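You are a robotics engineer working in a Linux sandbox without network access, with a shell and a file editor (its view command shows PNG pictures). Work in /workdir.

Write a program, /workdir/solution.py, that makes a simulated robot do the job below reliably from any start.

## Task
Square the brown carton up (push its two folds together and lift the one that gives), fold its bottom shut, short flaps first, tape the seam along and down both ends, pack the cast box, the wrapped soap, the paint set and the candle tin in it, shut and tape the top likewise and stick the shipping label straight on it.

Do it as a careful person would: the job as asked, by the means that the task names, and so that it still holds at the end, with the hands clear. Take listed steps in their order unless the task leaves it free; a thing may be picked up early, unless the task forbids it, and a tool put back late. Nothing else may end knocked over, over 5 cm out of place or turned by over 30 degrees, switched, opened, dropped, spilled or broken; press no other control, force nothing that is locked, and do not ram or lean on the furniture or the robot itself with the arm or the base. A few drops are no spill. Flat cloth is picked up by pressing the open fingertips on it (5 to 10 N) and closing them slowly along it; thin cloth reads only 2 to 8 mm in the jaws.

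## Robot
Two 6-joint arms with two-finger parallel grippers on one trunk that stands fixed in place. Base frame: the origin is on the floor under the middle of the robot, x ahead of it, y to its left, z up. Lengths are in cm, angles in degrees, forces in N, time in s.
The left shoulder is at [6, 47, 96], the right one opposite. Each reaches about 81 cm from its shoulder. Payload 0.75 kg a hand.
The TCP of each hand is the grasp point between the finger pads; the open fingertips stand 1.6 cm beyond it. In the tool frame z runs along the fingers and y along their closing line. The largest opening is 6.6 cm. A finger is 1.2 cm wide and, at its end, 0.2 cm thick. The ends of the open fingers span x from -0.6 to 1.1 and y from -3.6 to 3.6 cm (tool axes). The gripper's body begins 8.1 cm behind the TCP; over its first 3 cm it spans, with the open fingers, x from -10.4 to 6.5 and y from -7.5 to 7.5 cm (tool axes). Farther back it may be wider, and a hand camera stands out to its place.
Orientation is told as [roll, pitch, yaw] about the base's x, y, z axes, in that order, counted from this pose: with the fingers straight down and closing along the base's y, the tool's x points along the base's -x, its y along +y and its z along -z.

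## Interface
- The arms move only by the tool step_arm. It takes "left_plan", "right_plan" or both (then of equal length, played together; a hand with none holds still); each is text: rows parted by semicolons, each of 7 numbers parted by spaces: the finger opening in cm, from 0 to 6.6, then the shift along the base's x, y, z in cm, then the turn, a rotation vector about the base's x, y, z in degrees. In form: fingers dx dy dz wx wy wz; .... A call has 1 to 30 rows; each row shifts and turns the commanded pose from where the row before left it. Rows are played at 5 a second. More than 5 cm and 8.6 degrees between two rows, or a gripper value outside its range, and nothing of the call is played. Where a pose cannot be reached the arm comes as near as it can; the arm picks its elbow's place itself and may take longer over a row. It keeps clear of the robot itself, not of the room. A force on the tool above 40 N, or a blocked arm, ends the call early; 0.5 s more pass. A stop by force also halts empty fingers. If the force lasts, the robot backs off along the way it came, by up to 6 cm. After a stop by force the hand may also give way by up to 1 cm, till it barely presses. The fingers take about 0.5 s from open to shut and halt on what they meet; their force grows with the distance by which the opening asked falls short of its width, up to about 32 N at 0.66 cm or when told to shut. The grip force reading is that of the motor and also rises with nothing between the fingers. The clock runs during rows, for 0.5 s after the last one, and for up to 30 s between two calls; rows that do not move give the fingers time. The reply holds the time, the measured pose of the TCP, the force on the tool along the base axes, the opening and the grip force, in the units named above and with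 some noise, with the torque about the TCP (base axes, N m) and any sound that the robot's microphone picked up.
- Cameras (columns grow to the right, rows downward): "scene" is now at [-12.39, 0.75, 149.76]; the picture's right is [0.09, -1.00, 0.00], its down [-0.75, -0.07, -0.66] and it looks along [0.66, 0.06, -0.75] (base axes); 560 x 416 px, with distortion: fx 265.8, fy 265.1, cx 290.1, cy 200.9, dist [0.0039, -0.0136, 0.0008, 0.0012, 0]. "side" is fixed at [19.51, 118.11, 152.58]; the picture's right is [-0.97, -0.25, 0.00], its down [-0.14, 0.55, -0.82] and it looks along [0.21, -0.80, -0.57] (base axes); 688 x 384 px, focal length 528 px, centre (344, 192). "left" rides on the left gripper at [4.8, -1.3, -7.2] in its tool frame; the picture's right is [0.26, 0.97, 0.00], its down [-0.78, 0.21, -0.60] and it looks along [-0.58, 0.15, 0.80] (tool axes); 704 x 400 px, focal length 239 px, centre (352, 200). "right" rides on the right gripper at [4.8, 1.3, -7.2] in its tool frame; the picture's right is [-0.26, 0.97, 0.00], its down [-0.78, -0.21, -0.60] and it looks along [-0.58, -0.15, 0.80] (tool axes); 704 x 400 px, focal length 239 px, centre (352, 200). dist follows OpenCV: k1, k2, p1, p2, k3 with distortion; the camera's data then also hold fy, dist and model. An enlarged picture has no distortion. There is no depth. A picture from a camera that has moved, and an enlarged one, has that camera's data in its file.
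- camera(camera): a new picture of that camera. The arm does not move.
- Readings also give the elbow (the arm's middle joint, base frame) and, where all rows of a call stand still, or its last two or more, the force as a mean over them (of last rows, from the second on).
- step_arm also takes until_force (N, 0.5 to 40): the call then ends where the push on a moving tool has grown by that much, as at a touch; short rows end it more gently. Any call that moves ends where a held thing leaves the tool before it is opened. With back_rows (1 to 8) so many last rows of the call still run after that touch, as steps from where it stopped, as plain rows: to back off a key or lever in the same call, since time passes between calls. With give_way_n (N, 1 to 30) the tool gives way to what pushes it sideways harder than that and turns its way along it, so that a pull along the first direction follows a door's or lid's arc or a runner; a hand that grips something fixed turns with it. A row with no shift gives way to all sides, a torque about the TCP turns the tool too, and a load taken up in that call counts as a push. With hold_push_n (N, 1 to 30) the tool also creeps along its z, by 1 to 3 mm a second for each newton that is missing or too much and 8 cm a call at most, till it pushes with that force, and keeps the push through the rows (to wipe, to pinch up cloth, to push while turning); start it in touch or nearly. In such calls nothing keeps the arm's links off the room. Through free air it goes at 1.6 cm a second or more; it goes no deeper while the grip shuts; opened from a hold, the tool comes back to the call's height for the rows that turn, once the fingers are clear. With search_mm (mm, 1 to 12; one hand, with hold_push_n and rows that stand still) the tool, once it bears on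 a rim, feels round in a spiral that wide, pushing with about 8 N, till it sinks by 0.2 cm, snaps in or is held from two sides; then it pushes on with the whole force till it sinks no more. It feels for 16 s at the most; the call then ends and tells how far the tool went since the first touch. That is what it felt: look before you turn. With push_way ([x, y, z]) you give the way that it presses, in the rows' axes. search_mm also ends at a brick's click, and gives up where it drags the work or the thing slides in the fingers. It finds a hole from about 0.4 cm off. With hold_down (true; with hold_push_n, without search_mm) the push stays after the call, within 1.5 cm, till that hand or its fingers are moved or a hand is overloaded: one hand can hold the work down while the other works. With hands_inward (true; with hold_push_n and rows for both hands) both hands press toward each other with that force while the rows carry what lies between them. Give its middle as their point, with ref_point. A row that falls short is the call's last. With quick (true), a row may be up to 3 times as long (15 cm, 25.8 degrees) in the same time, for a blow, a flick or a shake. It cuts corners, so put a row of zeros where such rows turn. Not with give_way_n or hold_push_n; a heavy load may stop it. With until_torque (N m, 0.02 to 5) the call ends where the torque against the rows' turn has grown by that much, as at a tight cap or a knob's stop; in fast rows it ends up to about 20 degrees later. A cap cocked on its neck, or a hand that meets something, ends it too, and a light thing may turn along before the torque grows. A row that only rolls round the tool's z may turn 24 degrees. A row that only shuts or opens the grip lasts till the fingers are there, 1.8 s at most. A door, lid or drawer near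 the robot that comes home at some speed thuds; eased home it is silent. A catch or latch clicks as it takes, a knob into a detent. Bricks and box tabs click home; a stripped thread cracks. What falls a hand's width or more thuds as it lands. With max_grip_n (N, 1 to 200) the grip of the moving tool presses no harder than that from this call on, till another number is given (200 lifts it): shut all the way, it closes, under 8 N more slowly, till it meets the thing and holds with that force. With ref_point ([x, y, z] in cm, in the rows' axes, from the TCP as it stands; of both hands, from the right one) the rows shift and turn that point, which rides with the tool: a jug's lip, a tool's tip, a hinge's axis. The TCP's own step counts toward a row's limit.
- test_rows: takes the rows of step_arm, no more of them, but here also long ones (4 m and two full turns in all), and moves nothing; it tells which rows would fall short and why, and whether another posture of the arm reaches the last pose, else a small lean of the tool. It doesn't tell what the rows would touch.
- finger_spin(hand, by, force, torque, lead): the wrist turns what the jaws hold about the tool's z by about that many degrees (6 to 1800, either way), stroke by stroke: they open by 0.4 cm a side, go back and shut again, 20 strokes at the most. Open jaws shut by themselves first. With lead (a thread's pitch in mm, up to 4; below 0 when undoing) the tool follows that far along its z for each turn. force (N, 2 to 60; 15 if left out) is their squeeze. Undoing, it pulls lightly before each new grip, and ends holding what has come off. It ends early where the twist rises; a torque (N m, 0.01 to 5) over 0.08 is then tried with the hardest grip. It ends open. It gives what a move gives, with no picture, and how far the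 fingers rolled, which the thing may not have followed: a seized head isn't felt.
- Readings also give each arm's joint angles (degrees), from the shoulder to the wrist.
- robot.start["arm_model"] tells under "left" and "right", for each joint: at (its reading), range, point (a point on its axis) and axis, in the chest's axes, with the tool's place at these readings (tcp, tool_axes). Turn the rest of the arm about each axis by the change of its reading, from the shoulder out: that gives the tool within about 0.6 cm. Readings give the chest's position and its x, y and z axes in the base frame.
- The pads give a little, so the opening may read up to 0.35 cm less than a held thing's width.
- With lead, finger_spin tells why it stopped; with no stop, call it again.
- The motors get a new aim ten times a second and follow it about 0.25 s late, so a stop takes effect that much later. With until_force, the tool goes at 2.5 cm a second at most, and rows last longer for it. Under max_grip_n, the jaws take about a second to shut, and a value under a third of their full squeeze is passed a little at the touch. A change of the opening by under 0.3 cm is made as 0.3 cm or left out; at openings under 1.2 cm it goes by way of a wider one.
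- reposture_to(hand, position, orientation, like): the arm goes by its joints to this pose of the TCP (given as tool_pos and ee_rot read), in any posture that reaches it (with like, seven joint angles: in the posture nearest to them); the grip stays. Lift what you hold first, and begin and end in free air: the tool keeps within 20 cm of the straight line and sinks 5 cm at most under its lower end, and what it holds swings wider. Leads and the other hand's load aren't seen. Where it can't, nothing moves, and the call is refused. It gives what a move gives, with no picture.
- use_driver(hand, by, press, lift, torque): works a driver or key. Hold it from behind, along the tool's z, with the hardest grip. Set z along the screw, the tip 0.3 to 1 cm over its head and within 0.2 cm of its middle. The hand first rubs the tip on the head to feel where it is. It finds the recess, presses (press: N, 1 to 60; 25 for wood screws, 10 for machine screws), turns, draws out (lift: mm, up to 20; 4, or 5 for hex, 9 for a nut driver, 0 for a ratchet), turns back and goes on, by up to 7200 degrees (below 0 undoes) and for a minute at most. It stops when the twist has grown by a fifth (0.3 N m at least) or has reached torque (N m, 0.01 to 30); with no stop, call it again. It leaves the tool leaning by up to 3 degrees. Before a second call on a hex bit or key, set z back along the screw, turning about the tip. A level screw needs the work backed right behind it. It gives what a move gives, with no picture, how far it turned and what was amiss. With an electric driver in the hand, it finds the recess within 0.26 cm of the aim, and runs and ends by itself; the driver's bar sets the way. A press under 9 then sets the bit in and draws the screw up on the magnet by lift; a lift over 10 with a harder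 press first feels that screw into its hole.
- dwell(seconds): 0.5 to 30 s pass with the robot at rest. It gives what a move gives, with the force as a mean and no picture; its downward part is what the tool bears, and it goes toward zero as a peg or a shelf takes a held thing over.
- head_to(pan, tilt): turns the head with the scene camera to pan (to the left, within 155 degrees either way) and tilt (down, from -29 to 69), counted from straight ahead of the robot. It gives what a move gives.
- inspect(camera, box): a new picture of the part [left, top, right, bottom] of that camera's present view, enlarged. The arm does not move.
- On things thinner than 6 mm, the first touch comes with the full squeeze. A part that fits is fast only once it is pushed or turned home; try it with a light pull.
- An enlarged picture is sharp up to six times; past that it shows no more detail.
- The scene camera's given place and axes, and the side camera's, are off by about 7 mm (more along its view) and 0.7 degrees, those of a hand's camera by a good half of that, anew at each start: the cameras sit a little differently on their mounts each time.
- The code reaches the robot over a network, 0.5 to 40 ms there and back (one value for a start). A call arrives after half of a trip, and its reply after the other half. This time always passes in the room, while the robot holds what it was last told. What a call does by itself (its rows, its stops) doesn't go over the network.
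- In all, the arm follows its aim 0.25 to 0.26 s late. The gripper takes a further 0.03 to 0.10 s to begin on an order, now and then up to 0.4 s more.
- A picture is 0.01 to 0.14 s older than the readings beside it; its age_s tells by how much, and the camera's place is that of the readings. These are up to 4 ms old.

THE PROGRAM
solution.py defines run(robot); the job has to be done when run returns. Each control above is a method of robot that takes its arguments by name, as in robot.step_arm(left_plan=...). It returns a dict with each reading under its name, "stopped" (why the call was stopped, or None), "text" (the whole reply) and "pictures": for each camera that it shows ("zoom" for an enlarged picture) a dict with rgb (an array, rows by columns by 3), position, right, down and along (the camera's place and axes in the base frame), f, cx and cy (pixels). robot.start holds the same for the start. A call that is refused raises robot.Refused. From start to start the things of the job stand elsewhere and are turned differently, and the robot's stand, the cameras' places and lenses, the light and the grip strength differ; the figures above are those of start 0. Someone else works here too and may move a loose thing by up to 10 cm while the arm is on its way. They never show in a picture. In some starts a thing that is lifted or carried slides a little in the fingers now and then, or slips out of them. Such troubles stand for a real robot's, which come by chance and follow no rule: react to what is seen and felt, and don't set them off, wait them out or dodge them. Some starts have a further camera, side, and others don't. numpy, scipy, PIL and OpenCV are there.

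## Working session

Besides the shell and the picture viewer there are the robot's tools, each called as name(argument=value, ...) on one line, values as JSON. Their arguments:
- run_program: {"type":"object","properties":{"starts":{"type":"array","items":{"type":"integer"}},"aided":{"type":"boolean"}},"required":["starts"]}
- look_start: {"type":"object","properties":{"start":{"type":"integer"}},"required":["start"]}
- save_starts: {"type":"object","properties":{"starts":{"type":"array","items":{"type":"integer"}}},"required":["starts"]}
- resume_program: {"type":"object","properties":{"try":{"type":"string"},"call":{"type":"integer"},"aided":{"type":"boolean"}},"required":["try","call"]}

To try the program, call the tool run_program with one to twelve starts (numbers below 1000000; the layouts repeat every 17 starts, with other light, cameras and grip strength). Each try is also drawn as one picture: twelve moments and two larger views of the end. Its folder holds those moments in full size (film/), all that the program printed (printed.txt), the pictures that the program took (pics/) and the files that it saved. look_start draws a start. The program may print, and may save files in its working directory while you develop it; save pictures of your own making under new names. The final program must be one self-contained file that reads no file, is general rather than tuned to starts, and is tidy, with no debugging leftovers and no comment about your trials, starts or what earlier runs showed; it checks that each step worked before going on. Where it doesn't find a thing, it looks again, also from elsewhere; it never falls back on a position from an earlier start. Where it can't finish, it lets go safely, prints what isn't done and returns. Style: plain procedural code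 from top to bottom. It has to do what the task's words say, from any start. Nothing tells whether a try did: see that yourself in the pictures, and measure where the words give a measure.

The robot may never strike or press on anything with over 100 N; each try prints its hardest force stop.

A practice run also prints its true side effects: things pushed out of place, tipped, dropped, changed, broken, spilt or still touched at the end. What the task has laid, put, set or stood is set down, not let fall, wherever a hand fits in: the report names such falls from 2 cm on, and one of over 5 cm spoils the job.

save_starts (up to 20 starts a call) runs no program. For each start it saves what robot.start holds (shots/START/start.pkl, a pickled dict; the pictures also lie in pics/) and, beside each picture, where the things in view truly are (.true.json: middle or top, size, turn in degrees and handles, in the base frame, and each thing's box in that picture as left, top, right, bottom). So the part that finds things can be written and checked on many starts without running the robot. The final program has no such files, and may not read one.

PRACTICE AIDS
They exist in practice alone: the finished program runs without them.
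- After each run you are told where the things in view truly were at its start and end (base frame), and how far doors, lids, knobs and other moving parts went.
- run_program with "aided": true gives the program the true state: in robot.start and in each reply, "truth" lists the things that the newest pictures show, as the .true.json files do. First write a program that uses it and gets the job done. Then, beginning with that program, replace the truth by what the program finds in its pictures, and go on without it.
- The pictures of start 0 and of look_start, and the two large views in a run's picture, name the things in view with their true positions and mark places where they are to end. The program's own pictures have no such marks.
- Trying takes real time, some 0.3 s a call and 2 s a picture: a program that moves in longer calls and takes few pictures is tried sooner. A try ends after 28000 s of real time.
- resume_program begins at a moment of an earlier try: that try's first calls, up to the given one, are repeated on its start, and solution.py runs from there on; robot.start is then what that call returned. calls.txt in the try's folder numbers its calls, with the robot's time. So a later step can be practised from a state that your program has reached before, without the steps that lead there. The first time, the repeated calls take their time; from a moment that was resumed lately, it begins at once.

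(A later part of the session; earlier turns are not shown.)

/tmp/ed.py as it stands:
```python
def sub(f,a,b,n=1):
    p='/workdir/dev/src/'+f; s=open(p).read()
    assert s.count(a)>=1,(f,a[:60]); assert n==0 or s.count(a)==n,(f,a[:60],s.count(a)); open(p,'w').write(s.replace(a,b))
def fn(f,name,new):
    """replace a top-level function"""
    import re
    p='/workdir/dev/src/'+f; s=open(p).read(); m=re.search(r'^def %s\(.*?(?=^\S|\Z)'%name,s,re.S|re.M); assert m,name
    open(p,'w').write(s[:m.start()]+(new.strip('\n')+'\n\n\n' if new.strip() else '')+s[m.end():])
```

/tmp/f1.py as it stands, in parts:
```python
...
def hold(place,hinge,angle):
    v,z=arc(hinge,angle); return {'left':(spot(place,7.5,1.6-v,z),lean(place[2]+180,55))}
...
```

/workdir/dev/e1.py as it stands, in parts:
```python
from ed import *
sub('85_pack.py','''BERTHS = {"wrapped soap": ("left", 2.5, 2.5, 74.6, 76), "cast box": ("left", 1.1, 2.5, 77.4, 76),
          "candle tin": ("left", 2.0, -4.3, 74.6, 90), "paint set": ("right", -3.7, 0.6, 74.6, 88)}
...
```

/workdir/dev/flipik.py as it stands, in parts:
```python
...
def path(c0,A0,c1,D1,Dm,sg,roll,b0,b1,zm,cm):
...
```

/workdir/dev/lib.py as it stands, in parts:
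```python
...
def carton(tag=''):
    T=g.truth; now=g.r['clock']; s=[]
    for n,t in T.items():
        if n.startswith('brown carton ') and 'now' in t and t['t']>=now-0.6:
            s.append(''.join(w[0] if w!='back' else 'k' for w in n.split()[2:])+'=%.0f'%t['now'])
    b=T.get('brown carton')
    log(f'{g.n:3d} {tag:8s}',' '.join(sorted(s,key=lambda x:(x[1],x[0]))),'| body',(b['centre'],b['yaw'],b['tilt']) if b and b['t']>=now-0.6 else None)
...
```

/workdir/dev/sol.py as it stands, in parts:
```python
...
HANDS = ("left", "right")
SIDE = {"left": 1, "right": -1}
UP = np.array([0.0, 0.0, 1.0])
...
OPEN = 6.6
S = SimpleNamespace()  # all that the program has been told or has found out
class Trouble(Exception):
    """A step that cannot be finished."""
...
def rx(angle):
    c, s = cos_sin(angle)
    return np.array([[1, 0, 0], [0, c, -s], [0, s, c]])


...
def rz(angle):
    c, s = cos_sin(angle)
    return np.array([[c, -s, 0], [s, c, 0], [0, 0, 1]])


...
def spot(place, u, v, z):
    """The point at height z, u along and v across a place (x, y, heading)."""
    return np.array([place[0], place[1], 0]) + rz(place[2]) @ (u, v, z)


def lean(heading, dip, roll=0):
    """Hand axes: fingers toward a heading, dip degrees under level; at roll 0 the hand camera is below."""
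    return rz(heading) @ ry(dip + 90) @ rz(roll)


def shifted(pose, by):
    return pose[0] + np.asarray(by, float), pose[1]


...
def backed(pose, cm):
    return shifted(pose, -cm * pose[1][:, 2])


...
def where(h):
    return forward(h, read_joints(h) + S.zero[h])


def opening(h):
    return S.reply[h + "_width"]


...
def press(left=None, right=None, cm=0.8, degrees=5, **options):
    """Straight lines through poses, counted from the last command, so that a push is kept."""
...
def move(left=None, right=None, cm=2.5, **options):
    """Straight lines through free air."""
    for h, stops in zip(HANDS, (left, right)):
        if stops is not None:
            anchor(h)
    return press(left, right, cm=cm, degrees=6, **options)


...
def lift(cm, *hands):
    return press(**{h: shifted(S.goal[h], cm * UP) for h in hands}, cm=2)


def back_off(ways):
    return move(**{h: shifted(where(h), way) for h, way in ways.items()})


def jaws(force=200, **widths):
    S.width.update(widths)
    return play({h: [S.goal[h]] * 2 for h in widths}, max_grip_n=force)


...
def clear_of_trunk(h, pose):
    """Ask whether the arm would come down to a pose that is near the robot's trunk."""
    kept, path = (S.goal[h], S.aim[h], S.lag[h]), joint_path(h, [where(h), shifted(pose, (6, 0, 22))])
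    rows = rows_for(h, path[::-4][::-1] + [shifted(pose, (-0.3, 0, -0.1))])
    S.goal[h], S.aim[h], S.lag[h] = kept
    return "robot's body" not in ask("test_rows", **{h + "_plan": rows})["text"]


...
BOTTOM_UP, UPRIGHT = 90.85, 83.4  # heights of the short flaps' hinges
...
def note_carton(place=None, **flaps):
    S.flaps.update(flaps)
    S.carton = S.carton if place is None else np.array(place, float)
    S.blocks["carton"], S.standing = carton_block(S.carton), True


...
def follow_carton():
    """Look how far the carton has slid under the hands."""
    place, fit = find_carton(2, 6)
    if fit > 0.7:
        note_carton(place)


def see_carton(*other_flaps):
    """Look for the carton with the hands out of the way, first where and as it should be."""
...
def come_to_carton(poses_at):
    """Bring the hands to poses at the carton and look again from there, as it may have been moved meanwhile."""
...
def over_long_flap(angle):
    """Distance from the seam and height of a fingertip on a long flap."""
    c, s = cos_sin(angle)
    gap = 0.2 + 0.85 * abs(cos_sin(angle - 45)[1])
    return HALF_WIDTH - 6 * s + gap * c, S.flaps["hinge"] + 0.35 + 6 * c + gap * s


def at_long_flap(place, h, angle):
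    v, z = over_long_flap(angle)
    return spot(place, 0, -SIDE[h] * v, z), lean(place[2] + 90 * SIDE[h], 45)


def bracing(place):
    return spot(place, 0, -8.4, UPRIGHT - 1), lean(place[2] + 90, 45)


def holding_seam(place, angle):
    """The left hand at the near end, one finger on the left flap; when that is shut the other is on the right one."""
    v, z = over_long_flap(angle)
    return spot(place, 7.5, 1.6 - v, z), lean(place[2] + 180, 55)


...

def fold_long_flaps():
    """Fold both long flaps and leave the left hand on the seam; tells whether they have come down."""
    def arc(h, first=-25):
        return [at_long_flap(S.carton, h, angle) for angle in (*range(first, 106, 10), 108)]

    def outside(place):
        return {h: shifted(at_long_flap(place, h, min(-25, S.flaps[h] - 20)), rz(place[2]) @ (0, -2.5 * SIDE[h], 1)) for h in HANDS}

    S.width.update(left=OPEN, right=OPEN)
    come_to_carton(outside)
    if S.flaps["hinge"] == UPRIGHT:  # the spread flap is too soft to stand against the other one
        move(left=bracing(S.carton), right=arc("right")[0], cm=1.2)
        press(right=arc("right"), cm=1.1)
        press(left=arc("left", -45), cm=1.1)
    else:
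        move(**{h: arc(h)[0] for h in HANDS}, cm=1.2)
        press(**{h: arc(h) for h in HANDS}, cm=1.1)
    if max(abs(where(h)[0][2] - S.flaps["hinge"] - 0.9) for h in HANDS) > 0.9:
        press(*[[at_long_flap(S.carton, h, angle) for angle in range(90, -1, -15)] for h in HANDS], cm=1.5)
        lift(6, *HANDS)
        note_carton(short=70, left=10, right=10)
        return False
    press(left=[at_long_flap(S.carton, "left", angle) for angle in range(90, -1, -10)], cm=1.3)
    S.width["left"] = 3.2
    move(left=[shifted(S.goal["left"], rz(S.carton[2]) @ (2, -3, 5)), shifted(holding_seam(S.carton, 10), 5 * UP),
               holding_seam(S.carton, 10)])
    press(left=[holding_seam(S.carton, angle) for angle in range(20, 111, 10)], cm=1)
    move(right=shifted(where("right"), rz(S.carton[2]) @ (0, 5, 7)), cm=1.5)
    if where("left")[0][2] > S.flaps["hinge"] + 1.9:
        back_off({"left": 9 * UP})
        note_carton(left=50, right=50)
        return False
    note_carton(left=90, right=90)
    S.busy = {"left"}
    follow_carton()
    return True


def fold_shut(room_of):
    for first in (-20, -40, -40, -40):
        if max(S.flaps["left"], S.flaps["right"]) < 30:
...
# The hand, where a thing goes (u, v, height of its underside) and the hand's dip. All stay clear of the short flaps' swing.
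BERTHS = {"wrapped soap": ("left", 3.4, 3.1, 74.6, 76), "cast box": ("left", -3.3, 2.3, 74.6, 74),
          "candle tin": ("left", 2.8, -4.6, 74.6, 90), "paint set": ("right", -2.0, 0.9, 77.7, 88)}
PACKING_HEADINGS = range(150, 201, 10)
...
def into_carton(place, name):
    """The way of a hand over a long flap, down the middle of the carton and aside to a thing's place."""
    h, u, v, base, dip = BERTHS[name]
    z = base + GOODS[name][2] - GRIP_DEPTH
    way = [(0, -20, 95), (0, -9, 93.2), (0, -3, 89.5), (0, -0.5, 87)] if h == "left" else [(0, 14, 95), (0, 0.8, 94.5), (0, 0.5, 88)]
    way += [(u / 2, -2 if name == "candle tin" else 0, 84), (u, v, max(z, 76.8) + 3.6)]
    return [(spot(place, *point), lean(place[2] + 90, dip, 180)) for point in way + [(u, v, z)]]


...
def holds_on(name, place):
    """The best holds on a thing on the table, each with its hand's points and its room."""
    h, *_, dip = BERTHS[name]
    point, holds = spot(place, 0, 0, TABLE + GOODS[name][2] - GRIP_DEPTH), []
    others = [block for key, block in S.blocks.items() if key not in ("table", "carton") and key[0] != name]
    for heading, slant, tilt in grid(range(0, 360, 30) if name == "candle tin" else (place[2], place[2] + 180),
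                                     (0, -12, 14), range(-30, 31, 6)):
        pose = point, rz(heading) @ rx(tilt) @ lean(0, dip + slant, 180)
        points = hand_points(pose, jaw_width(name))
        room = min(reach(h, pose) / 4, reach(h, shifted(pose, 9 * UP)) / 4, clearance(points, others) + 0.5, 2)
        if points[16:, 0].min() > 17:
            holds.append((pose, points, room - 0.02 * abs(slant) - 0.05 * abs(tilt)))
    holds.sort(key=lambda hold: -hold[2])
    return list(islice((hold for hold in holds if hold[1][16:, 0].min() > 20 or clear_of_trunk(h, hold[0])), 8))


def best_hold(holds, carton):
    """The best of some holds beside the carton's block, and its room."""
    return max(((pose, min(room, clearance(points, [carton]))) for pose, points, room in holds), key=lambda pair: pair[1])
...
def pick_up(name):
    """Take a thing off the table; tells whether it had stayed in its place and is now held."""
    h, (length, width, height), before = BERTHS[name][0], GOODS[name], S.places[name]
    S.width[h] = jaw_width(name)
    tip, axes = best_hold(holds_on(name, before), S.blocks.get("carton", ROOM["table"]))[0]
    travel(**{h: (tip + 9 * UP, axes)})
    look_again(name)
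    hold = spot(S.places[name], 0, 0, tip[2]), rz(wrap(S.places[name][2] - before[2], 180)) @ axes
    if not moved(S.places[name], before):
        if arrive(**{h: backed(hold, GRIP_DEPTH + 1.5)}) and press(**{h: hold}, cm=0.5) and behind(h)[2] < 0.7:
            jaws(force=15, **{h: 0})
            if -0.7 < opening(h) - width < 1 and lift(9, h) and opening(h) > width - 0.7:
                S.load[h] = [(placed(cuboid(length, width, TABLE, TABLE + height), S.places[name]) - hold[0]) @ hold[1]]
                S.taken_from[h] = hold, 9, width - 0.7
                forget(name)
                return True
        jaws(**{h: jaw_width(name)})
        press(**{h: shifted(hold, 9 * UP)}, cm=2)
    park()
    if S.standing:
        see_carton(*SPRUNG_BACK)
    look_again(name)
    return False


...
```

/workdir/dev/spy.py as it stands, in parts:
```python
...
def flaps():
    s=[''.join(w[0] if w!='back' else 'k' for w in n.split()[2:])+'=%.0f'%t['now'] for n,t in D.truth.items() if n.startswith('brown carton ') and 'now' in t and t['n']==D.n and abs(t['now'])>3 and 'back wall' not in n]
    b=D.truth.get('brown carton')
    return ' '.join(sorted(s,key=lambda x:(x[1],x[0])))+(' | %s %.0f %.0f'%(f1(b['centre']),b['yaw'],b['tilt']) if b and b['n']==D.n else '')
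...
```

View /workdir/v/a.png

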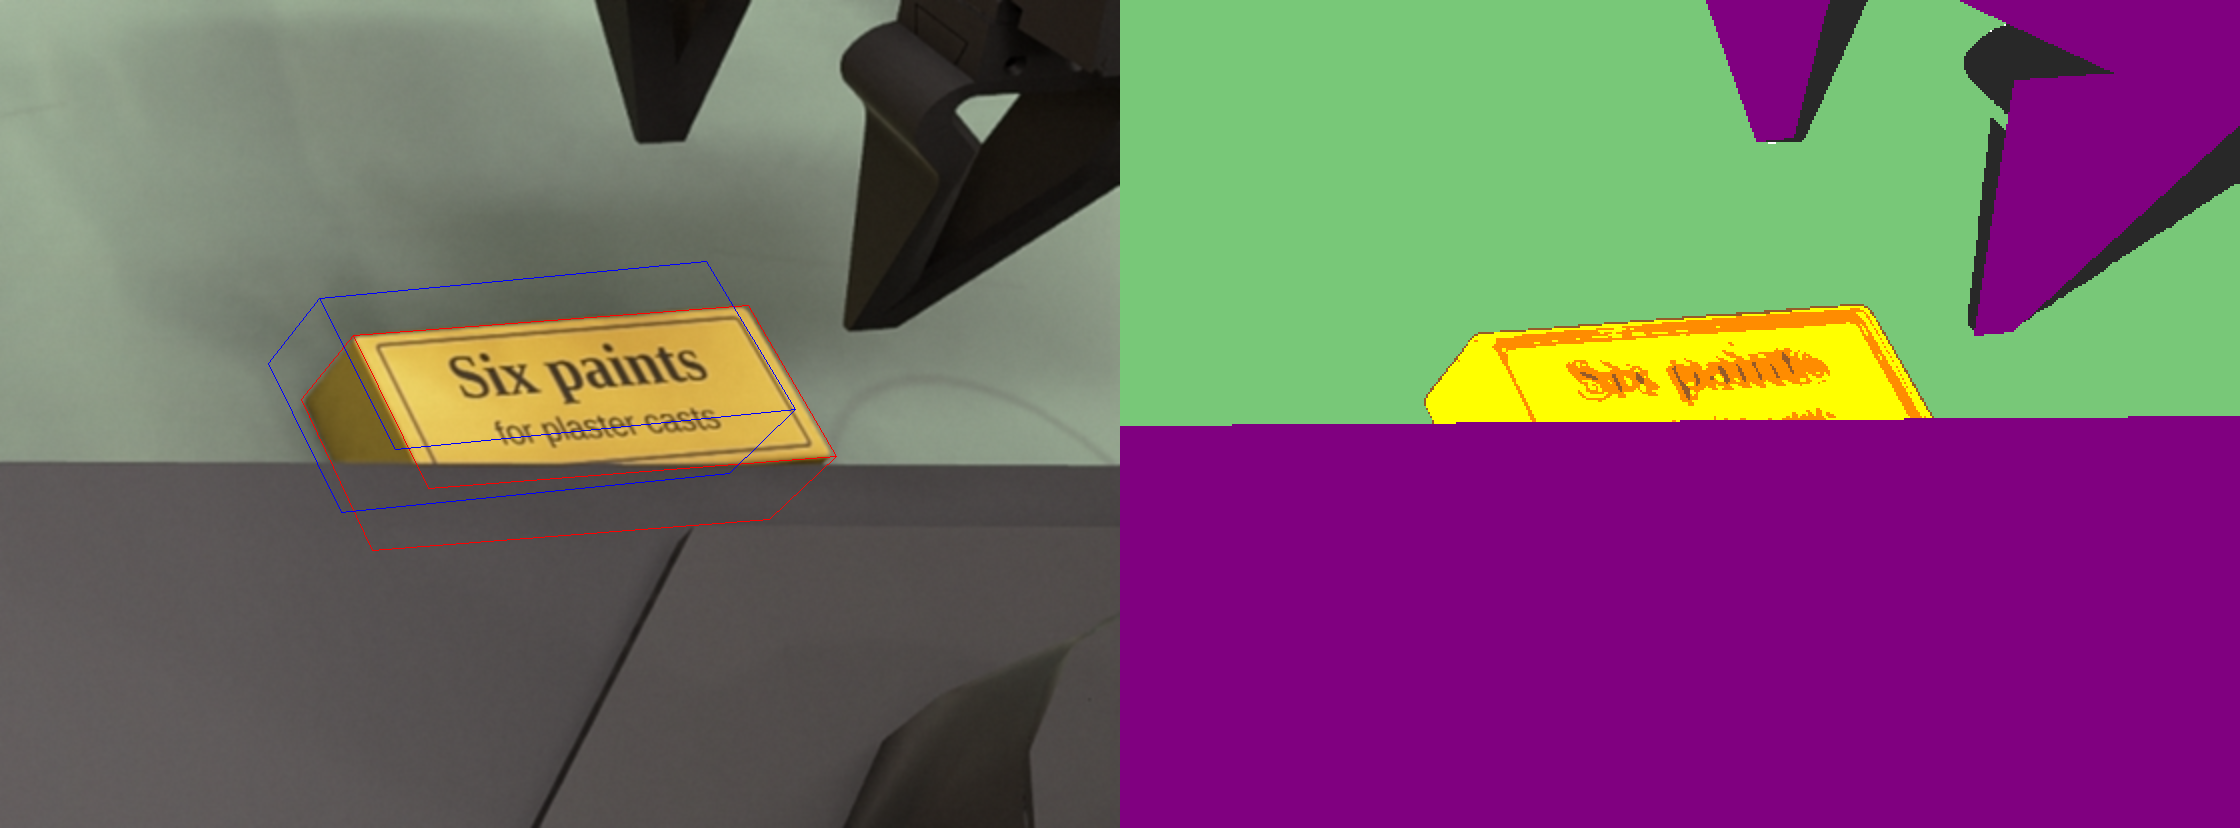

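```bash
cd /workdir; cat dev/x_drop.py | head -30; cat dev/spy.py | sed -n 1,140p; cat dev/src/80_tape.py
```

```text
def drop_test():
    rest = S.places["tape gun"]
    for away in ((50, -40, 62), (40, -55, 141))[:2]:
        S.gun_rest = np.array(away, float)
        place = S.places["tape gun"]; forget("tape gun")
        turn_gun_over(across(place, -3.44))
        S.gun_rest = rest
        lay_gun_down()
        if np.hypot(*(S.places["tape gun"] - S.gun_rest)[:2]) > 3.5 or abs(wrap(S.places["tape gun"][2] - S.gun_rest[2])) > 22:
            take_gun(astray=True)
            lay_gun_down()
        log('rest', S.gun_rest, D.truth['red tape gun'])
_put_back = put_back
def put_back(h):
    if S.load[h]: _put_back(h)
STEPS[2:] = [("drop", drop_test)]
"""dev harness: logs, keeps pictures and truth, checkpoints between steps"""
import os,pickle,sys,time,traceback,shutil,numpy as np,cv2
np.set_printoptions(precision=2,suppress=True,linewidth=170)
D=type('D',(),{})(); D.n=0; D.truth={}; D.tag=''; D.hist=[]; D.fine=0
def log(*a):
    with open('log.txt','a') as f: print('%3d'%D.n,*a,file=f)
QUIET=('left_','right_','clock','chest','head','left joints','right joints','stops so far','stopped in')
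class Spy:
    def __init__(s,robot,M): s.r=robot; s.M=M; s.start=robot.start; s.Refused=robot.Refused; s.note(robot.start)
    def note(s,r):
        if 'clock' in r: D.clock=r['clock']
        for t in r.get('truth',[]): D.truth[t['name']]=dict(t,t=D.clock,n=D.n)
    def __getattr__(s,name):
        def f(**kw):
            r=getattr(s.r,name)(**kw); S=s.M['S']
            if name!='test_rows': D.n+=1
            s.note(r); who='<'.join(x.name for x in traceback.extract_stack()[::-1] if x.name not in('f','ask','play','press','move','zoom','<lambda>','<listcomp>','<dictcomp>'))
            who='<'.join(who.split('<')[:2])
            D.hist.append(dict(n=D.n,name=name,who=who,kw=kw,r={k:v for k,v in r.items() if k not in('pictures','truth')},goal=dict(getattr(S,'goal',{})),fl=flaps()))
            if name=='step_arm':
                extra=[l[:150] for l in r['text'].split('\n') if not l.startswith(QUIET)]
                if r['stopped'] or extra: log('  !',who,(r['stopped'] or '').replace('stopped in ','').replace('the force on the tool','F')[:60],extra or '')
            for k,c in r.get('pictures',{}).items():
                if name=='step_arm': continue
                os.makedirs('my',exist_ok=True); b='my/%03d_%s_%s'%(D.n,k[0],who.replace('<','-'))
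                cv2.imwrite(b+'.png',c['rgb'][:,:,::-1])
                pickle.dump(dict({a:v for a,v in c.items() if a!='rgb'},truth=dict(D.truth),S={a:v for a,v in vars(S).items() if a!='robot'},n=D.n),open(b+'.pkl','wb'))
            return r
        return f
def f1(v,d=1): return '('+','.join('%.*f'%(d,x) for x in v)+')'
def flaps():
    s=[''.join(w[0] if w!='back' else 'k' for w in n.split()[2:])+'=%.0f'%t['now'] for n,t in D.truth.items() if n.startswith('brown carton ') and 'now' in t and t['n']==D.n and abs(t['now'])>3 and 'back wall' not in n]
    b=D.truth.get('brown carton')
    return ' '.join(sorted(s,key=lambda x:(x[1],x[0])))+(' | %s %.0f %.0f'%(f1(b['centre']),b['yaw'],b['tilt']) if b and b['n']==D.n else '')
def st(tag,*hs,pos=False):
    M=D.M; S=M['S']
    log(tag,*['%s%s e%s F%s%s'%(h[0],f1(M['where'](h)[0]) if pos else '',f1(M['behind'](h)),f1(S.reply[h+'_force'],0),' w%.1f'%S.reply[h+'_width'] if S.reply[h+'_width']<6.3 else '') for h in hs or M['HANDS']],flaps())
def drive(robot,M,resume=None,until=None):
    S=M['S']; D.M=M; steps=M['STEPS']; names=[s[0] if isinstance(s[0],str) else s[0].__name__ for s in steps]; k=0; D.clock=0; os.makedirs('ck',exist_ok=True); t0=time.time()
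    if resume:
        for f in os.listdir(f'/workdir/runs/{resume[0]}/ck'): 
            if int(f[:2])<=resume[1]: shutil.copy(f'/workdir/runs/{resume[0]}/ck/{f}','ck')
        k=resume[1]; ck=pickle.load(open('ck/%02d.pkl'%k,'rb')); vars(S).update(ck['S']); D.n=ck['n']; D.truth=ck['truth']; S.robot=Spy(robot,M)
    else: M['begin'](Spy(robot,M))
    try:
        for i in range(k,len(steps) if until is None else until+1):
            pickle.dump(dict(S={a:v for a,v in vars(S).items() if a!='robot'},n=D.n,truth=D.truth),open('ck/%02d.pkl'%i,'wb'))
            log('== %d %s  t=%.0f wall=%.0f'%(i,names[i],D.clock,time.time()-t0)); steps[i][1]()
        pickle.dump(dict(S={a:v for a,v in vars(S).items() if a!='robot'},n=D.n,truth=D.truth),open('ck/%02d.pkl'%(i+1),'wb')); log('== END t=%.0f wall=%.0f'%(D.clock,time.time()-t0),flaps())
    except Exception as e:
        log('FAILED',repr(e),flaps(),'' if type(e).__name__=='Trouble' else ''.join(traceback.format_exc().splitlines(True)[-8:]))
    finally: pickle.dump(D.hist,open('hist.pkl','wb'))
def load(b):
    b=b[:-4] if b[-4]=='.' else b; c=pickle.load(open(b+'.pkl','rb')); c['rgb']=cv2.imread(b+'.png')[:,:,::-1].copy(); return c
# ---------------------------------------------------------------- taping
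# Lifted by its handle, the gun swings between the fingers till the handle's end rests on the hand.
# Its slip, a turn and a shift in its own frame, tells how far it is from that rest.
ROLLER, GRIP = np.array([14.15, -5.05, 0.1]), np.array([-5.3, -1.72, -1.4])
GUN_IN_HAND = rx(180) @ ry(48)
GUN_UPRIGHT = np.array([[0, -1, 0], [0, 0, 1], [-1, 0, 0]])
GUN = np.vstack([drum(5.45, -2.6, 2.6, 3.8, 0.75)[::3], cuboid(3, 5.5, -2.8, 2.8, 14, -3.6), cuboid(2, 2.2, -1.7, 1.7, -14.4, -1.72)])
HELD_GUN = (GUN - GRIP) @ GUN_IN_HAND.T - TCP_TO_TIP
# The stroke: the roller's u and its height over the seam, then the gun's forward lean.
BEFORE_FAR_END = [(-15.5, 3, 14), (-14.3, -4.8, 2)]
UP_FAR_END = [(-9.1, -4.8, 2), (-9.1, -2.2, 4), (-9.3, 0.5, 7)]
OVER_FAR_EDGE = [(-11, 3.2, 8)]
ONTO_SEAM = [(-9.6, 2.4, 8), (-9.3, -0.8, 8)]
ALONG_SEAM = [(-10, -4), (-2, 3.5), (5, 10.9)]
ROUND_NEAR_EDGE = [(12.6, 1.7, 40), (13.9, 1.5, 75)]
DOWN_NEAR_END = [(13.8, -1.1, 75), (10.6, -1.1, 75), (10.6, -3.6, 68)]
TEAR_OFF = [(14, -3, 70), (15, 0.6, 50), (16, 8, 35)]


def gun_frames(slips):
    tip, R = where("right")
    axes = R @ GUN_IN_HAND @ turn(slips[..., :3])
    return np.concatenate([axes, (tip - R @ TCP_TO_TIP)[:, None] + axes @ (slips[..., 3:] - GRIP)[..., None]], axis=-1)


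def see_gun(swing=4):
    """Measure the gun's slip, which may have changed by about so many degrees of swing; tells whether it was seen."""
    if opening("right") < 1.2:
        raise Snag
    slip, spread, usual = S.slip, np.array([3, swing, 3, 0.4, 0.15, 0.3]), np.array([8, 40, 8, 1, 0.4, 0.6])
    frame = gun_frames(slip)
    picture = named(placed(np.array([1, -1, 0]), frame), 17)
    picture["colours"][cv2.erode(np.uint8(picture["colours"] == list(COLOURS).index("dark")), np.ones((7, 7))) > 0] = 255
    shape = GUN_PARTS[int(frame[:, 2] @ (picture["eye"] - frame[:, 3]) < 12):]
    draws = np.random.default_rng(0).normal(size=(9, 1500, 6))
    for i, draw in enumerate(draws):
        slips = slip + spread * draw
        frame, tried = gun_frames(slip), gun_frames(slips)
        fit = colour_fit(picture, inner_points(picture, shape, frame), tried, IGNORED) - 0.03 * ((slips / usual) ** 2).sum(axis=1)
        if i:
            fit += 2 * edge_fit(picture, *edge_points(picture, shape + [("dark", drum(1.2, -2.6, 2.6, *ROLLER[:2]))], frame), tried)
        best = slips[np.argsort(fit)[-30:]]
        slip, spread = best.mean(axis=0), 0.3 * spread + 0.8 * best.std(axis=0)
    fit = fit_at(picture, shape, gun_frames(slip))
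    if fit > 0.45:
        S.slip = slip
    gun_report('saw %.2f' % fit)  #dev
    return fit > 0.45


def with_gun(place, stops, aside=0):
    """The hand's poses that hold the roller flat and at these stops, as far as the wrist can make up for the slip."""
    for share in (1, 0.5, 0):
        poses = []
        for u, height, forward_lean in stops:
            R = rz(place[2]) @ ry(forward_lean) @ GUN_UPRIGHT @ turn((0, 2, 0) - share * S.slip[:3]) @ GUN_IN_HAND.T
            roller = R @ GUN_IN_HAND @ turn(S.slip[:3]) @ (ROLLER - GRIP + S.slip[3:])
            poses.append((spot(place, u, aside - 0.3, S.flaps["hinge"] + 0.55 + height) - roller + R @ TCP_TO_TIP, R))
        if not S.slip.any() or min(reach("right", pose) for pose in poses) > 3:
            break
    return poses


def pinning(place):
    return spot(place, -3, -5.3, S.flaps["hinge"] + 1.2), lean(place[2] + 90, 45)


def taping_room(place, least):
    """The room for the stroke; it counts for less where the gun comes to rest on the robot's deck at the near end."""
    far, near = with_gun(place, BEFORE_FAR_END), with_gun(place, [(3.5, 0, 10), (11, 0, 10)] + DOWN_NEAR_END[1:])
    return least_of(least, lambda: max(clearance(near[-1][0] + HELD_GUN @ near[-1][1].T, [ROOM["deck"]]) - 0.5, 0.9),
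                    lambda: slack([{"left": pinning(place)}] + [{"right": pose} for pose in far], least),
                    lambda: slack([{"right": pose} for pose in near], least - 1) + 1,
                    lambda: floor_room(hand_points(far[1], 2, [HELD_GUN]), [(0, 0, 0)]))


def on_gun_handle(place):
    poses = [(spot(place, GRIP[0] + 0.3, GRIP[1], TABLE + 0.45), lean(place[2] + 180 + twist, 90)) for twist in (0, 3, 6, 9)]
    return next((pose for pose in poses if reach("right", pose) > 5), poses[-1])


def turn_gun_over(place):
    """Let the overturned gun hang from the end of its handle and lay it down the other way, where it belongs."""
    def over_rest(u, height, dip):
        return spot(S.gun_rest, u - 12.8, GRIP[1], TABLE + height), lean(S.gun_rest[2] + 183, dip)

    holds = [(spot(place, -12.8, -GRIP[1], TABLE + 0.8), lean(place[2] + twist, 90)) for twist in (0, 8, -8)]
    hold = next((pose for pose in holds if reach("right", pose) > 3), holds[0])
    S.width["right"] = OPEN
    if travel(right=shifted(hold, 9 * UP)) and arrive(right=shifted(hold, 5 * UP)) and move(right=hold, cm=1):
        jaws(force=15, right=0)
        st('end', 'right'); log(D.truth['red tape gun'])  #dev
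        if opening("right") > 1.6 and press(right=[shifted(hold, rz(place[2]) @ way) for way in ((2, 0, 12), (9, 0, 25), (13, 0, 31))], cm=1.5):
            st('hangs', 'right'); zoom(where('right')[0] - 10 * UP, 25); log(D.truth['red tape gun'])  #dev
            jaws(right=0)
            play({"right": joint_path("right", [S.goal["right"], over_rest(15, 33, 100), over_rest(24, 31, 125)])})
            st('over', 'right'); zoom(where('right')[0] - 10 * UP, 25); log(D.truth['red tape gun'])  #dev
            press(right=[over_rest(*stop) for stop in ((12, 22, 110), (4.5, 14, 100), (0, 2, 90))], cm=1.2)
            st('laid', 'right'); zoom(where('right')[0], 25); log(D.truth['red tape gun'])  #dev
    jaws(right=OPEN)
    back_off({"right": 8 * UP})


def find_gun():
    """Look for the gun wherever it may have fallen, and have it lie on its plate."""
    for _ in range(4):
        park("right")
        near = np.mean(S.table_x) + 2, -38, 0
        picture = view_things(spot(near, 0, 0, TABLE + 2), 28)
        (place, fit), (other, other_fit) = (locate(picture, shape, near, 28, 180) for shape in (SHAPES["tape gun"], OVERTURNED_GUN))
        log('  gun', place, true_error('tape gun', place), '%.2f' % fit, other, '%.2f' % other_fit)  #dev
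        if fit > max(other_fit, 0.55):
            note("tape gun", place)
            return
        if other_fit > 0.55:
            turn_gun_over(other)
        else:
            park()
    raise Trouble("I do not find the tape gun lying right")


def lay_gun_down():
    S.slip = np.zeros(6)
    put_back("right")
    note("tape gun", S.gun_rest)
    find_gun()


def take_gun(astray=False):
    """Lift the gun in a light grip, which lets it swing to its rest, and then hold it hard."""
    for i, force in enumerate((15, 12, 12, 10)):
        S.width["right"] = OPEN
        come_to("tape gun", lambda place: {"right": shifted(on_gun_handle(place), 9 * UP)})
        place = S.places["tape gun"]
        if not (astray or i) and np.hypot(*(place - S.gun_rest)[:2]) > 4:
            S.gun_rest = place
        if move(right=shifted(on_gun_handle(place), 5 * UP)) and move(right=on_gun_handle(place), cm=1):
            jaws(force=force, right=0)
            st('gun', 'right')  #dev
            if 1.6 < opening("right") < 2.8 and lift(22, "right") and jaws(right=0) and opening("right") > 1.6:
                S.load["right"], S.taken_from["right"] = [HELD_GUN], (shifted(on_gun_handle(S.gun_rest), 0.5 * UP), 22, 1)
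                forget("tape gun")
                if (see_gun(18) and S.slip[1] > -14) or astray:
                    return
                lay_gun_down()
                continue
        jaws(right=OPEN)
        back_off({"right": 8 * UP})
        find_gun()
    raise Trouble("I cannot take the tape gun")


def stroke(stops, aside=0, cm=0.6):
    """Draw the gun through some stops; tells what was heard: a rip as tape comes off the roll, a snap as it tears."""
    S.heard = ""
    drawn = press(right=with_gun(S.carton, stops, aside), cm=cm, degrees=3)
    gun_report(str(stops[-1]))  #dev
    if not drawn or opening("right") < 1.2 or np.linalg.norm(behind("right")) > 3.2:
        raise Snag
    return S.heard


def along_seam(us):
    """Draw the roller, which has come down on the seam, along it with a firm push."""
    height = placed(ROLLER, gun_frames(S.slip))[2] - S.flaps["hinge"] - 0.55
    return stroke([(u, np.clip(height - 1.9, -1.6, 0.2), 9) for u in us], cm=0.8)


def start_strip():
    """Tape up the far end and onto the seam, harder each time till it takes there in one piece; tells whether it did."""
    for harder, aside in ((0, 0), (0.5, 0), (0.7, -0.9), (0.7, 0.9), (1.1, 0)):
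        if harder:
            lift(8, "right")
        travel(right=with_gun(S.carton, BEFORE_FAR_END)[0])
        see_gun()
        arrive(right=with_gun(S.carton, BEFORE_FAR_END, aside)[1])
        gun_report('pre')  #dev
        up = [(u + harder, height, forward_lean + 3 * harder) for u, height, forward_lean in UP_FAR_END]
        took = "rip" in stroke(up[:2], aside, cm=0.45)
        stroke(up[2:], aside, cm=0.45)
        stroke(OVER_FAR_EDGE)
        see_gun()
        arrive(right=with_gun(S.carton, ONTO_SEAM)[0])
        if "snap" not in S.heard + stroke(ONTO_SEAM[1:]) + along_seam(ALONG_SEAM[0]) and took:
            return True
    return False


def end_strip():
    """Tape round the near edge and down that end, to one side if need be, and tear the tape off; tells whether it took."""
    stroke(ROUND_NEAR_EDGE)
    for aside in (-0.4, -1.2, 0.5):
        see_gun()
        arrive(right=with_gun(S.carton, DOWN_NEAR_END, aside)[0])
        gun_report('near')  #dev
        took = "rip" in stroke(DOWN_NEAR_END[1:], aside, cm=0.4)
        if took:
            break
        stroke([TEAR_OFF[0], ROUND_NEAR_EDGE[-1]], cm=0.9)
    stroke(TEAR_OFF, cm=0.9)
    return took


def pin_carton():
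    S.width["left"] = OPEN
    move(left=[shifted(pinning(S.carton), 4 * UP), shifted(pinning(S.carton), 0.8 * UP)], cm=1.8)
    press(left=shifted(pinning(S.carton), -1.8 * UP), cm=0.7)
    st('pinned', 'left')  #dev


def tape_seam():
    """With the left hand on the shut flaps, tape from the far end to the near one; tells whether each end took it."""
    take_gun()
    ends, astride = np.zeros(2, bool), opening("left") < 5
    try:
        ends[0] = start_strip()
        if astride:
            lift(4, "left")
            S.width["left"] = OPEN
            move(left=(spot(S.carton, 4, -14, S.flaps["hinge"] + 7), lean(S.carton[2] + 110, 42)))
        follow_carton()
        for us in ALONG_SEAM[1:]:
            see_gun()
            along_seam(us)
        if astride:
            pin_carton()
        ends[1] = end_strip()
    except Snag:
        log('SNAG')  #dev
        back_off({"right": 10 * UP})
    lift(6, "left")
    S.busy = set()
    park("left")
    lay_gun_down()
    if np.hypot(*(S.places["tape gun"] - S.gun_rest)[:2]) > 3.5 or abs(wrap(S.places["tape gun"][2] - S.gun_rest[2])) > 22:
        take_gun(astray=True)
        lay_gun_down()
    return ends


def tape_seen(hinge):
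    """Which spots along the seam are more orange than the card beside them, and which down the near end differ from it."""
    top = hinge + 0.55
    picture = zoom(spot(S.carton, 2, 0, top - 2), 14)
    image = np.log(cv2.GaussianBlur(picture["rgb"].astype(np.float32), (0, 0), 1.5) + 4)

    def contrast(u, z):
        lines = [pixels_at(picture, grid((u,), np.linspace(*vs, 12), (z,)), S.carton[None]) for vs in ((-1.7, 1.7), (-4.6, -3.2), (3.2, 4.6))]
        middle, left, right = (np.median(cv2.remap(image, *line, cv2.INTER_LINEAR)[0], axis=0) for line in lines)
        return middle - (left + right) / 2

    log('  tape', np.array([contrast(u, top) @ (1, 0, -1) for u in np.linspace(-10, 10, 11)]), np.array([np.abs(contrast(11.3, top - d)).max() for d in (1.5, 2.5, 3.5, 4.5, 5.5)]))  #dev
    return ([contrast(u, top) @ (1, 0, -1) > 0.28 for u in np.linspace(-10, 10, 15)]
            + [np.abs(contrast(11.3, top - down)).max() > 0.055 for down in (1.5, 2.5)])


def shut_and_tape(room_of):
    """Fold the upper flaps shut and tape them, again where the tape has gaps."""
    ends = np.zeros(2, bool)
    for _ in range(4):
        if S.flaps["left"] == S.flaps["right"] == 90:
            S.width["left"] = OPEN
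            come_to_carton(lambda place: {"left": shifted(pinning(place), 7 * UP)})
            pin_carton()
            S.busy = {"left"}
        else:
            fold_shut(room_of)
        ends |= tape_seam()
        see_carton({"left": 50}, {"right": 50}, {"left": 50, "right": 50})
        taped = all(tape_seen(S.flaps["hinge"]))
        if S.flaps["left"] == S.flaps["right"] == 90 and ends.all() and taped:
            return
    if min(S.flaps["left"], S.flaps["right"]) < 90:
        raise Trouble("the tape does not hold the flaps")
    S.doubts.append("the tape may have gaps")
```

```bash
cd /workdir/dev && cat > e_b.py <<'EOF'
from ed import *
sub('85_pack.py','''BERTHS = {"wrapped soap": ("left", 3.4, 3.1, 74.6, 76), "cast box": ("left", -3.3, 2.3, 74.6, 74),
          "candle tin": ("left", 2.8, -4.6, 74.6, 90), "paint set": ("right", -2.0, 0.9, 77.7, 88)}''',
'''BERTHS = {"wrapped soap": ("left", 4.1, 3.1, 74.7, 76), "cast box": ("left", -2.4, 2.3, 74.6, 74),
          "candle tin": ("left", 2.7, -4.6, 74.6, 90), "paint set": ("right", -1.8, 0.9, 77.7, 88)}''')
sub('85_pack.py','''    return [(spot(place, *point), lean(place[2] + 90, dip, 180)) for point in way + [(u, v, z)]]''',
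'''    axes = rz(place[2] + 90) @ rx(min(0, 6 * (3.2 - u))) @ lean(0, dip, 180)  # leaning away from a near short flap
    return [(spot(place, *point), axes) for point in way + [(u, v, z)]]''')
sub('85_pack.py','''    holds.sort(key=lambda hold: -hold[2])
    return list(islice((hold for hold in holds if hold[1][16:, 0].min() > 20 or clear_of_trunk(h, hold[0])), 8))
''','''    holds.sort(key=lambda hold: -hold[2])
    holds = list(islice((hold for hold in holds if hold[1][16:, 0].min() > 20 or clear_of_trunk(h, hold[0])), 8))
    if not holds:
        raise Trouble("the %s lies where no hand fits" % name)
    return holds
''')
sub('85_pack.py','''            jaws(force=15, **{h: 0})
            st('holds', h)  #dev
            if -0.7 < opening(h) - width < 1 and lift(9, h) and opening(h) > width - 0.7:
''','''            tilt = hold[1][2, 1]  # a tilted hand sinks as it shuts, and draws the thing away from the robot before it lifts it
            S.width[h], away = 0, -tilt * hold[1][:, 1] * (1, 1, 0)
            press(**{h: shifted(hold, 1.2 * (away - abs(tilt) * UP))}, cm=0.2, max_grip_n=15)
            jaws(force=15, **{h: 0})
            st('holds', h)  #dev
            out = [shifted(hold, (max(0, min(8 * away[0], 26 - tip[0])), 0, cm)) for cm in (0.3, 9)]
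            if -0.7 < opening(h) - width < 1 and press(**{h: out}, cm=1.6) and opening(h) > width - 0.7:
''')
fn('70_flaps.py','fold_long_flaps','''def fold_long_flaps():
    """Fold both long flaps and leave the left hand on the seam; tells whether they have come down."""
    def arc(h, first=-25):
        return [at_long_flap(S.carton, h, angle) for angle in (*range(first, 106, 10), 108)]

    def outside(place):
        return {h: shifted(at_long_flap(place, h, min(-25, S.flaps[h] - 20)), rz(place[2]) @ (0, -2.5 * SIDE[h], 1)) for h in HANDS}

    def is_down(h):
        return np.all(np.abs(where(h)[0] - at_long_flap(S.carton, h, 93)[0]) < (2.8, 2.8, 0.95))

    S.width.update(left=OPEN, right=OPEN)
    come_to_carton(outside)
    if S.flaps["hinge"] == UPRIGHT:  # the spread flap is too soft to stand against the other one
        move(left=bracing(S.carton), right=arc("right")[0], cm=1.2)
        press(right=arc("right"), cm=1.1)
        st('right', pos=True)  #dev
        if is_down("right"):
            press(left=arc("left", -45), cm=1.1)
    else:
        move(**{h: arc(h)[0] for h in HANDS}, cm=1.2)
        press(**{h: arc(h) for h in HANDS}, cm=1.1)
    st('long', pos=True)  #dev
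    if not all(is_down(h) for h in HANDS):
        move(**{h: [backed(where(h), 9), shifted(backed(where(h), 11), 4 * UP)] for h in HANDS}, cm=1.5)
        note_carton(short=70, **{h: 10 for h in HANDS if S.flaps[h] >= 0})
        return False
    press(left=[at_long_flap(S.carton, "left", angle) for angle in range(90, -1, -10)], cm=1.3)
    S.width["left"] = 3.2
    move(left=[shifted(S.goal["left"], rz(S.carton[2]) @ (2, -3, 5)), shifted(holding_seam(S.carton, 10), 5 * UP),
               holding_seam(S.carton, 10)])
    press(left=[holding_seam(S.carton, angle) for angle in range(20, 111, 10)], cm=1)
    move(right=shifted(where("right"), rz(S.carton[2]) @ (0, 5, 7)), cm=1.5)
    st('held', 'left', pos=True)  #dev
    if where("left")[0][2] > S.flaps["hinge"] + 1.9:
        back_off({"left": 9 * UP})
        note_carton(left=50, right=50)
        return False
    note_carton(left=90, right=90)
    S.busy = {"left"}
    follow_carton()
    return True
''')
sub('80_tape.py','''see_carton({"left": 50}, {"right": 50}, {"left": 50, "right": 50})''','''see_carton({"left": 50}, {"right": 50}, {"left": 50, "right": 50}, {"left": 10, "right": 10})''')
EOF
python3 e_b.py; cd ..; grep -h " long l(" runs/091_*/log.txt | sed -E 's/F\([^)]*\)//g' | cut -c1-110 | head -30; python3 - <<'EOF'
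import sys; sys.path.insert(0,'/workdir/dev')
from sol import *
for hinge in (90.85,83.4):
    S.flaps=dict(hinge=hinge); print([over_long_flap(a) for a in (90,93,108)])
EOF
```

```text
225 long l(38.7,-6.4,91.9) e(-0.0,-0.1,1.6)  r(37.7,-9.0,91.8) e(0.4,0.4,1.5)  fbf=90 kbf=90 lbf=99 rbf=98 lw=
451 long l(39.3,-10.7,84.5) e(0.3,-0.5,1.6)  r(38.7,-13.2,84.3) e(0.4,0.3,1.5)  fbf=90 kbf=90 lbf=90 ftf=91 kt
124 long l(34.9,-3.1,91.9) e(0.1,-0.5,1.7)  r(34.1,-5.3,92.2) e(0.4,0.3,1.9)  fbf=91 kbf=91 lbf=100 rbf=100 lw
311 long l(39.6,-6.3,84.5) e(0.6,-0.5,1.7)  r(38.7,-8.4,84.8) e(0.8,0.4,1.9)  fbf=90 kbf=90 ftf=91 ktf=91 ltf=
128 long l(36.7,-7.6,91.8) e(0.4,-0.4,1.6)  r(35.8,-10.1,91.8) e(0.4,0.3,1.5)  fbf=91 kbf=91 lbf=99 rbf=100 lw
416 long l(40.0,-6.1,84.3) e(0.4,-0.5,1.5)  r(38.9,-8.1,84.4) e(0.7,0.5,1.6)  fbf=90 kbf=90 ftf=91 ktf=91 ltf=
106 long l(34.8,-3.0,92.0) e(0.1,-0.5,1.7)  r(33.8,-5.1,91.8) e(0.3,0.5,1.5)  fbf=91 kbf=91 lbf=98 rbf=97 lw=9
294 long l(39.5,-6.2,84.6) e(0.4,-0.5,1.8)  r(38.6,-8.4,84.3) e(0.6,0.5,1.5)  fbf=90 kbf=90 lbf=90 ftf=91 ktf=
 98 long l(34.9,-3.0,91.6) e(0.1,-0.1,1.4)  r(33.9,-5.7,91.7) e(0.3,0.3,1.5)  fbf=91 kbf=91 lbf=99 rbf=99 lw=9
288 long l(39.5,-6.4,84.2) e(0.4,-0.4,1.4)  r(38.7,-8.8,84.3) e(0.6,0.3,1.5)  fbf=90 kbf=90 ftf=91 ktf=91 ltf=
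 98 long l(36.2,-5.1,91.8) e(0.2,-0.3,1.6)  r(35.5,-7.5,92.2) e(0.6,0.5,1.9)  fbf=91 kbf=91 lbf=102 rbf=101 lw
297 long l(39.6,-6.1,84.4) e(0.5,-0.5,1.6)  r(38.7,-8.3,84.7) e(0.7,0.4,1.9)  fbf=90 kbf=90 lbf=90 ftf=91 ktf=
129 long l(36.4,-4.3,91.8) e(0.3,-0.3,1.5)  r(35.4,-6.6,91.9) e(0.6,0.5,1.6)  fbf=91 kbf=91 lbf=99 rbf=99 lw=9
328 long l(33.4,-15.6,85.6) e(0.4,-0.6,2.8)  r(32.4,-17.9,84.0) e(0.6,0.2,1.2)  fbf=90 kbf=90 rbf=90 ftf=91 kt
441 long l(29.8,-16.5,84.4) e(-2.6,3.4,1.6)  r(31.4,-21.9,84.3) e(0.9,0.7,1.5)  fbf=90 kbf=90 rbf=90 ftf=91 kt
100 long l(34.7,-6.4,91.8) e(-0.1,-0.4,1.6)  r(34.0,-8.6,91.9) e(0.4,0.5,1.7)  fbf=91 kbf=91 lbf=101 rbf=101 l
308 long l(39.4,-8.0,84.4) e(0.3,-0.6,1.6)  r(38.8,-10.2,84.5) e(0.6,0.5,1.7)  fbf=90 kbf=90 ftf=91 ktf=91 ltf
 98 long l(35.1,-3.0,91.8) e(0.1,-0.4,1.6)  r(34.2,-5.3,91.4) e(0.3,0.3,1.2)  fbf=91 kbf=91 lbf=100 rbf=99 lw=
287 long l(39.8,-6.2,84.4) e(0.3,-0.4,1.6)  r(39.0,-8.5,84.1) e(0.5,0.4,1.3)  fbf=90 kbf=90 lbf=90 ftf=91 ktf=
127 long l(34.8,-3.3,91.9) e(0.0,-0.4,1.7)  r(33.9,-5.4,91.8) e(0.3,0.6,1.6)  fbf=91 kbf=91 lbf=100 rbf=100 lw
321 long l(39.3,-10.3,84.6) e(0.4,-0.6,1.8)  r(38.7,-12.5,84.4) e(0.5,0.4,1.6)  fbf=90 kbf=90 ftf=91 ktf=91 lt
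 98 long l(36.3,-4.5,91.7) e(0.1,-0.5,1.5)  r(35.3,-6.6,91.7) e(0.3,0.5,1.4)  fbf=91 kbf=91 lbf=100 rbf=100 lw
286 long l(39.6,-6.1,84.3) e(0.5,-0.4,1.5)  r(38.6,-8.4,84.3) e(0.5,0.4,1.5)  fbf=90 kbf=90 ftf=91 ktf=91 ltf=
 97 long l(43.3,-2.9,91.7) e(-0.4,-0.0,1.5)  r(42.2,-5.4,91.6) e(0.3,0.3,1.4)  fbf=91 kbf=91 lbf=99 rbf=96 lw=
375 long l(42.4,-5.1,84.3) e(0.2,-0.7,1.5)  r(41.4,-7.1,84.3) e(0.5,0.3,1.4)  fbf=90 kbf=90 lbf=90 ftf=91 ktf=
[(np.float64(1.6500000000000004), np.float64(92.00104076400855)), (np.float64(1.6146963844158666), np.float64(91.71651758511673)), (np.float64(1.6478217689919046), np.float64(90.25639726376654))]
[(np.float64(1.6500000000000004), np.float64(84.55104076400856)), (np.float64(1.6146963844158666), np.float64(84.26651758511674)), (np.float64(1.6478217689919046), np.float64(82.80639726376656))]
```

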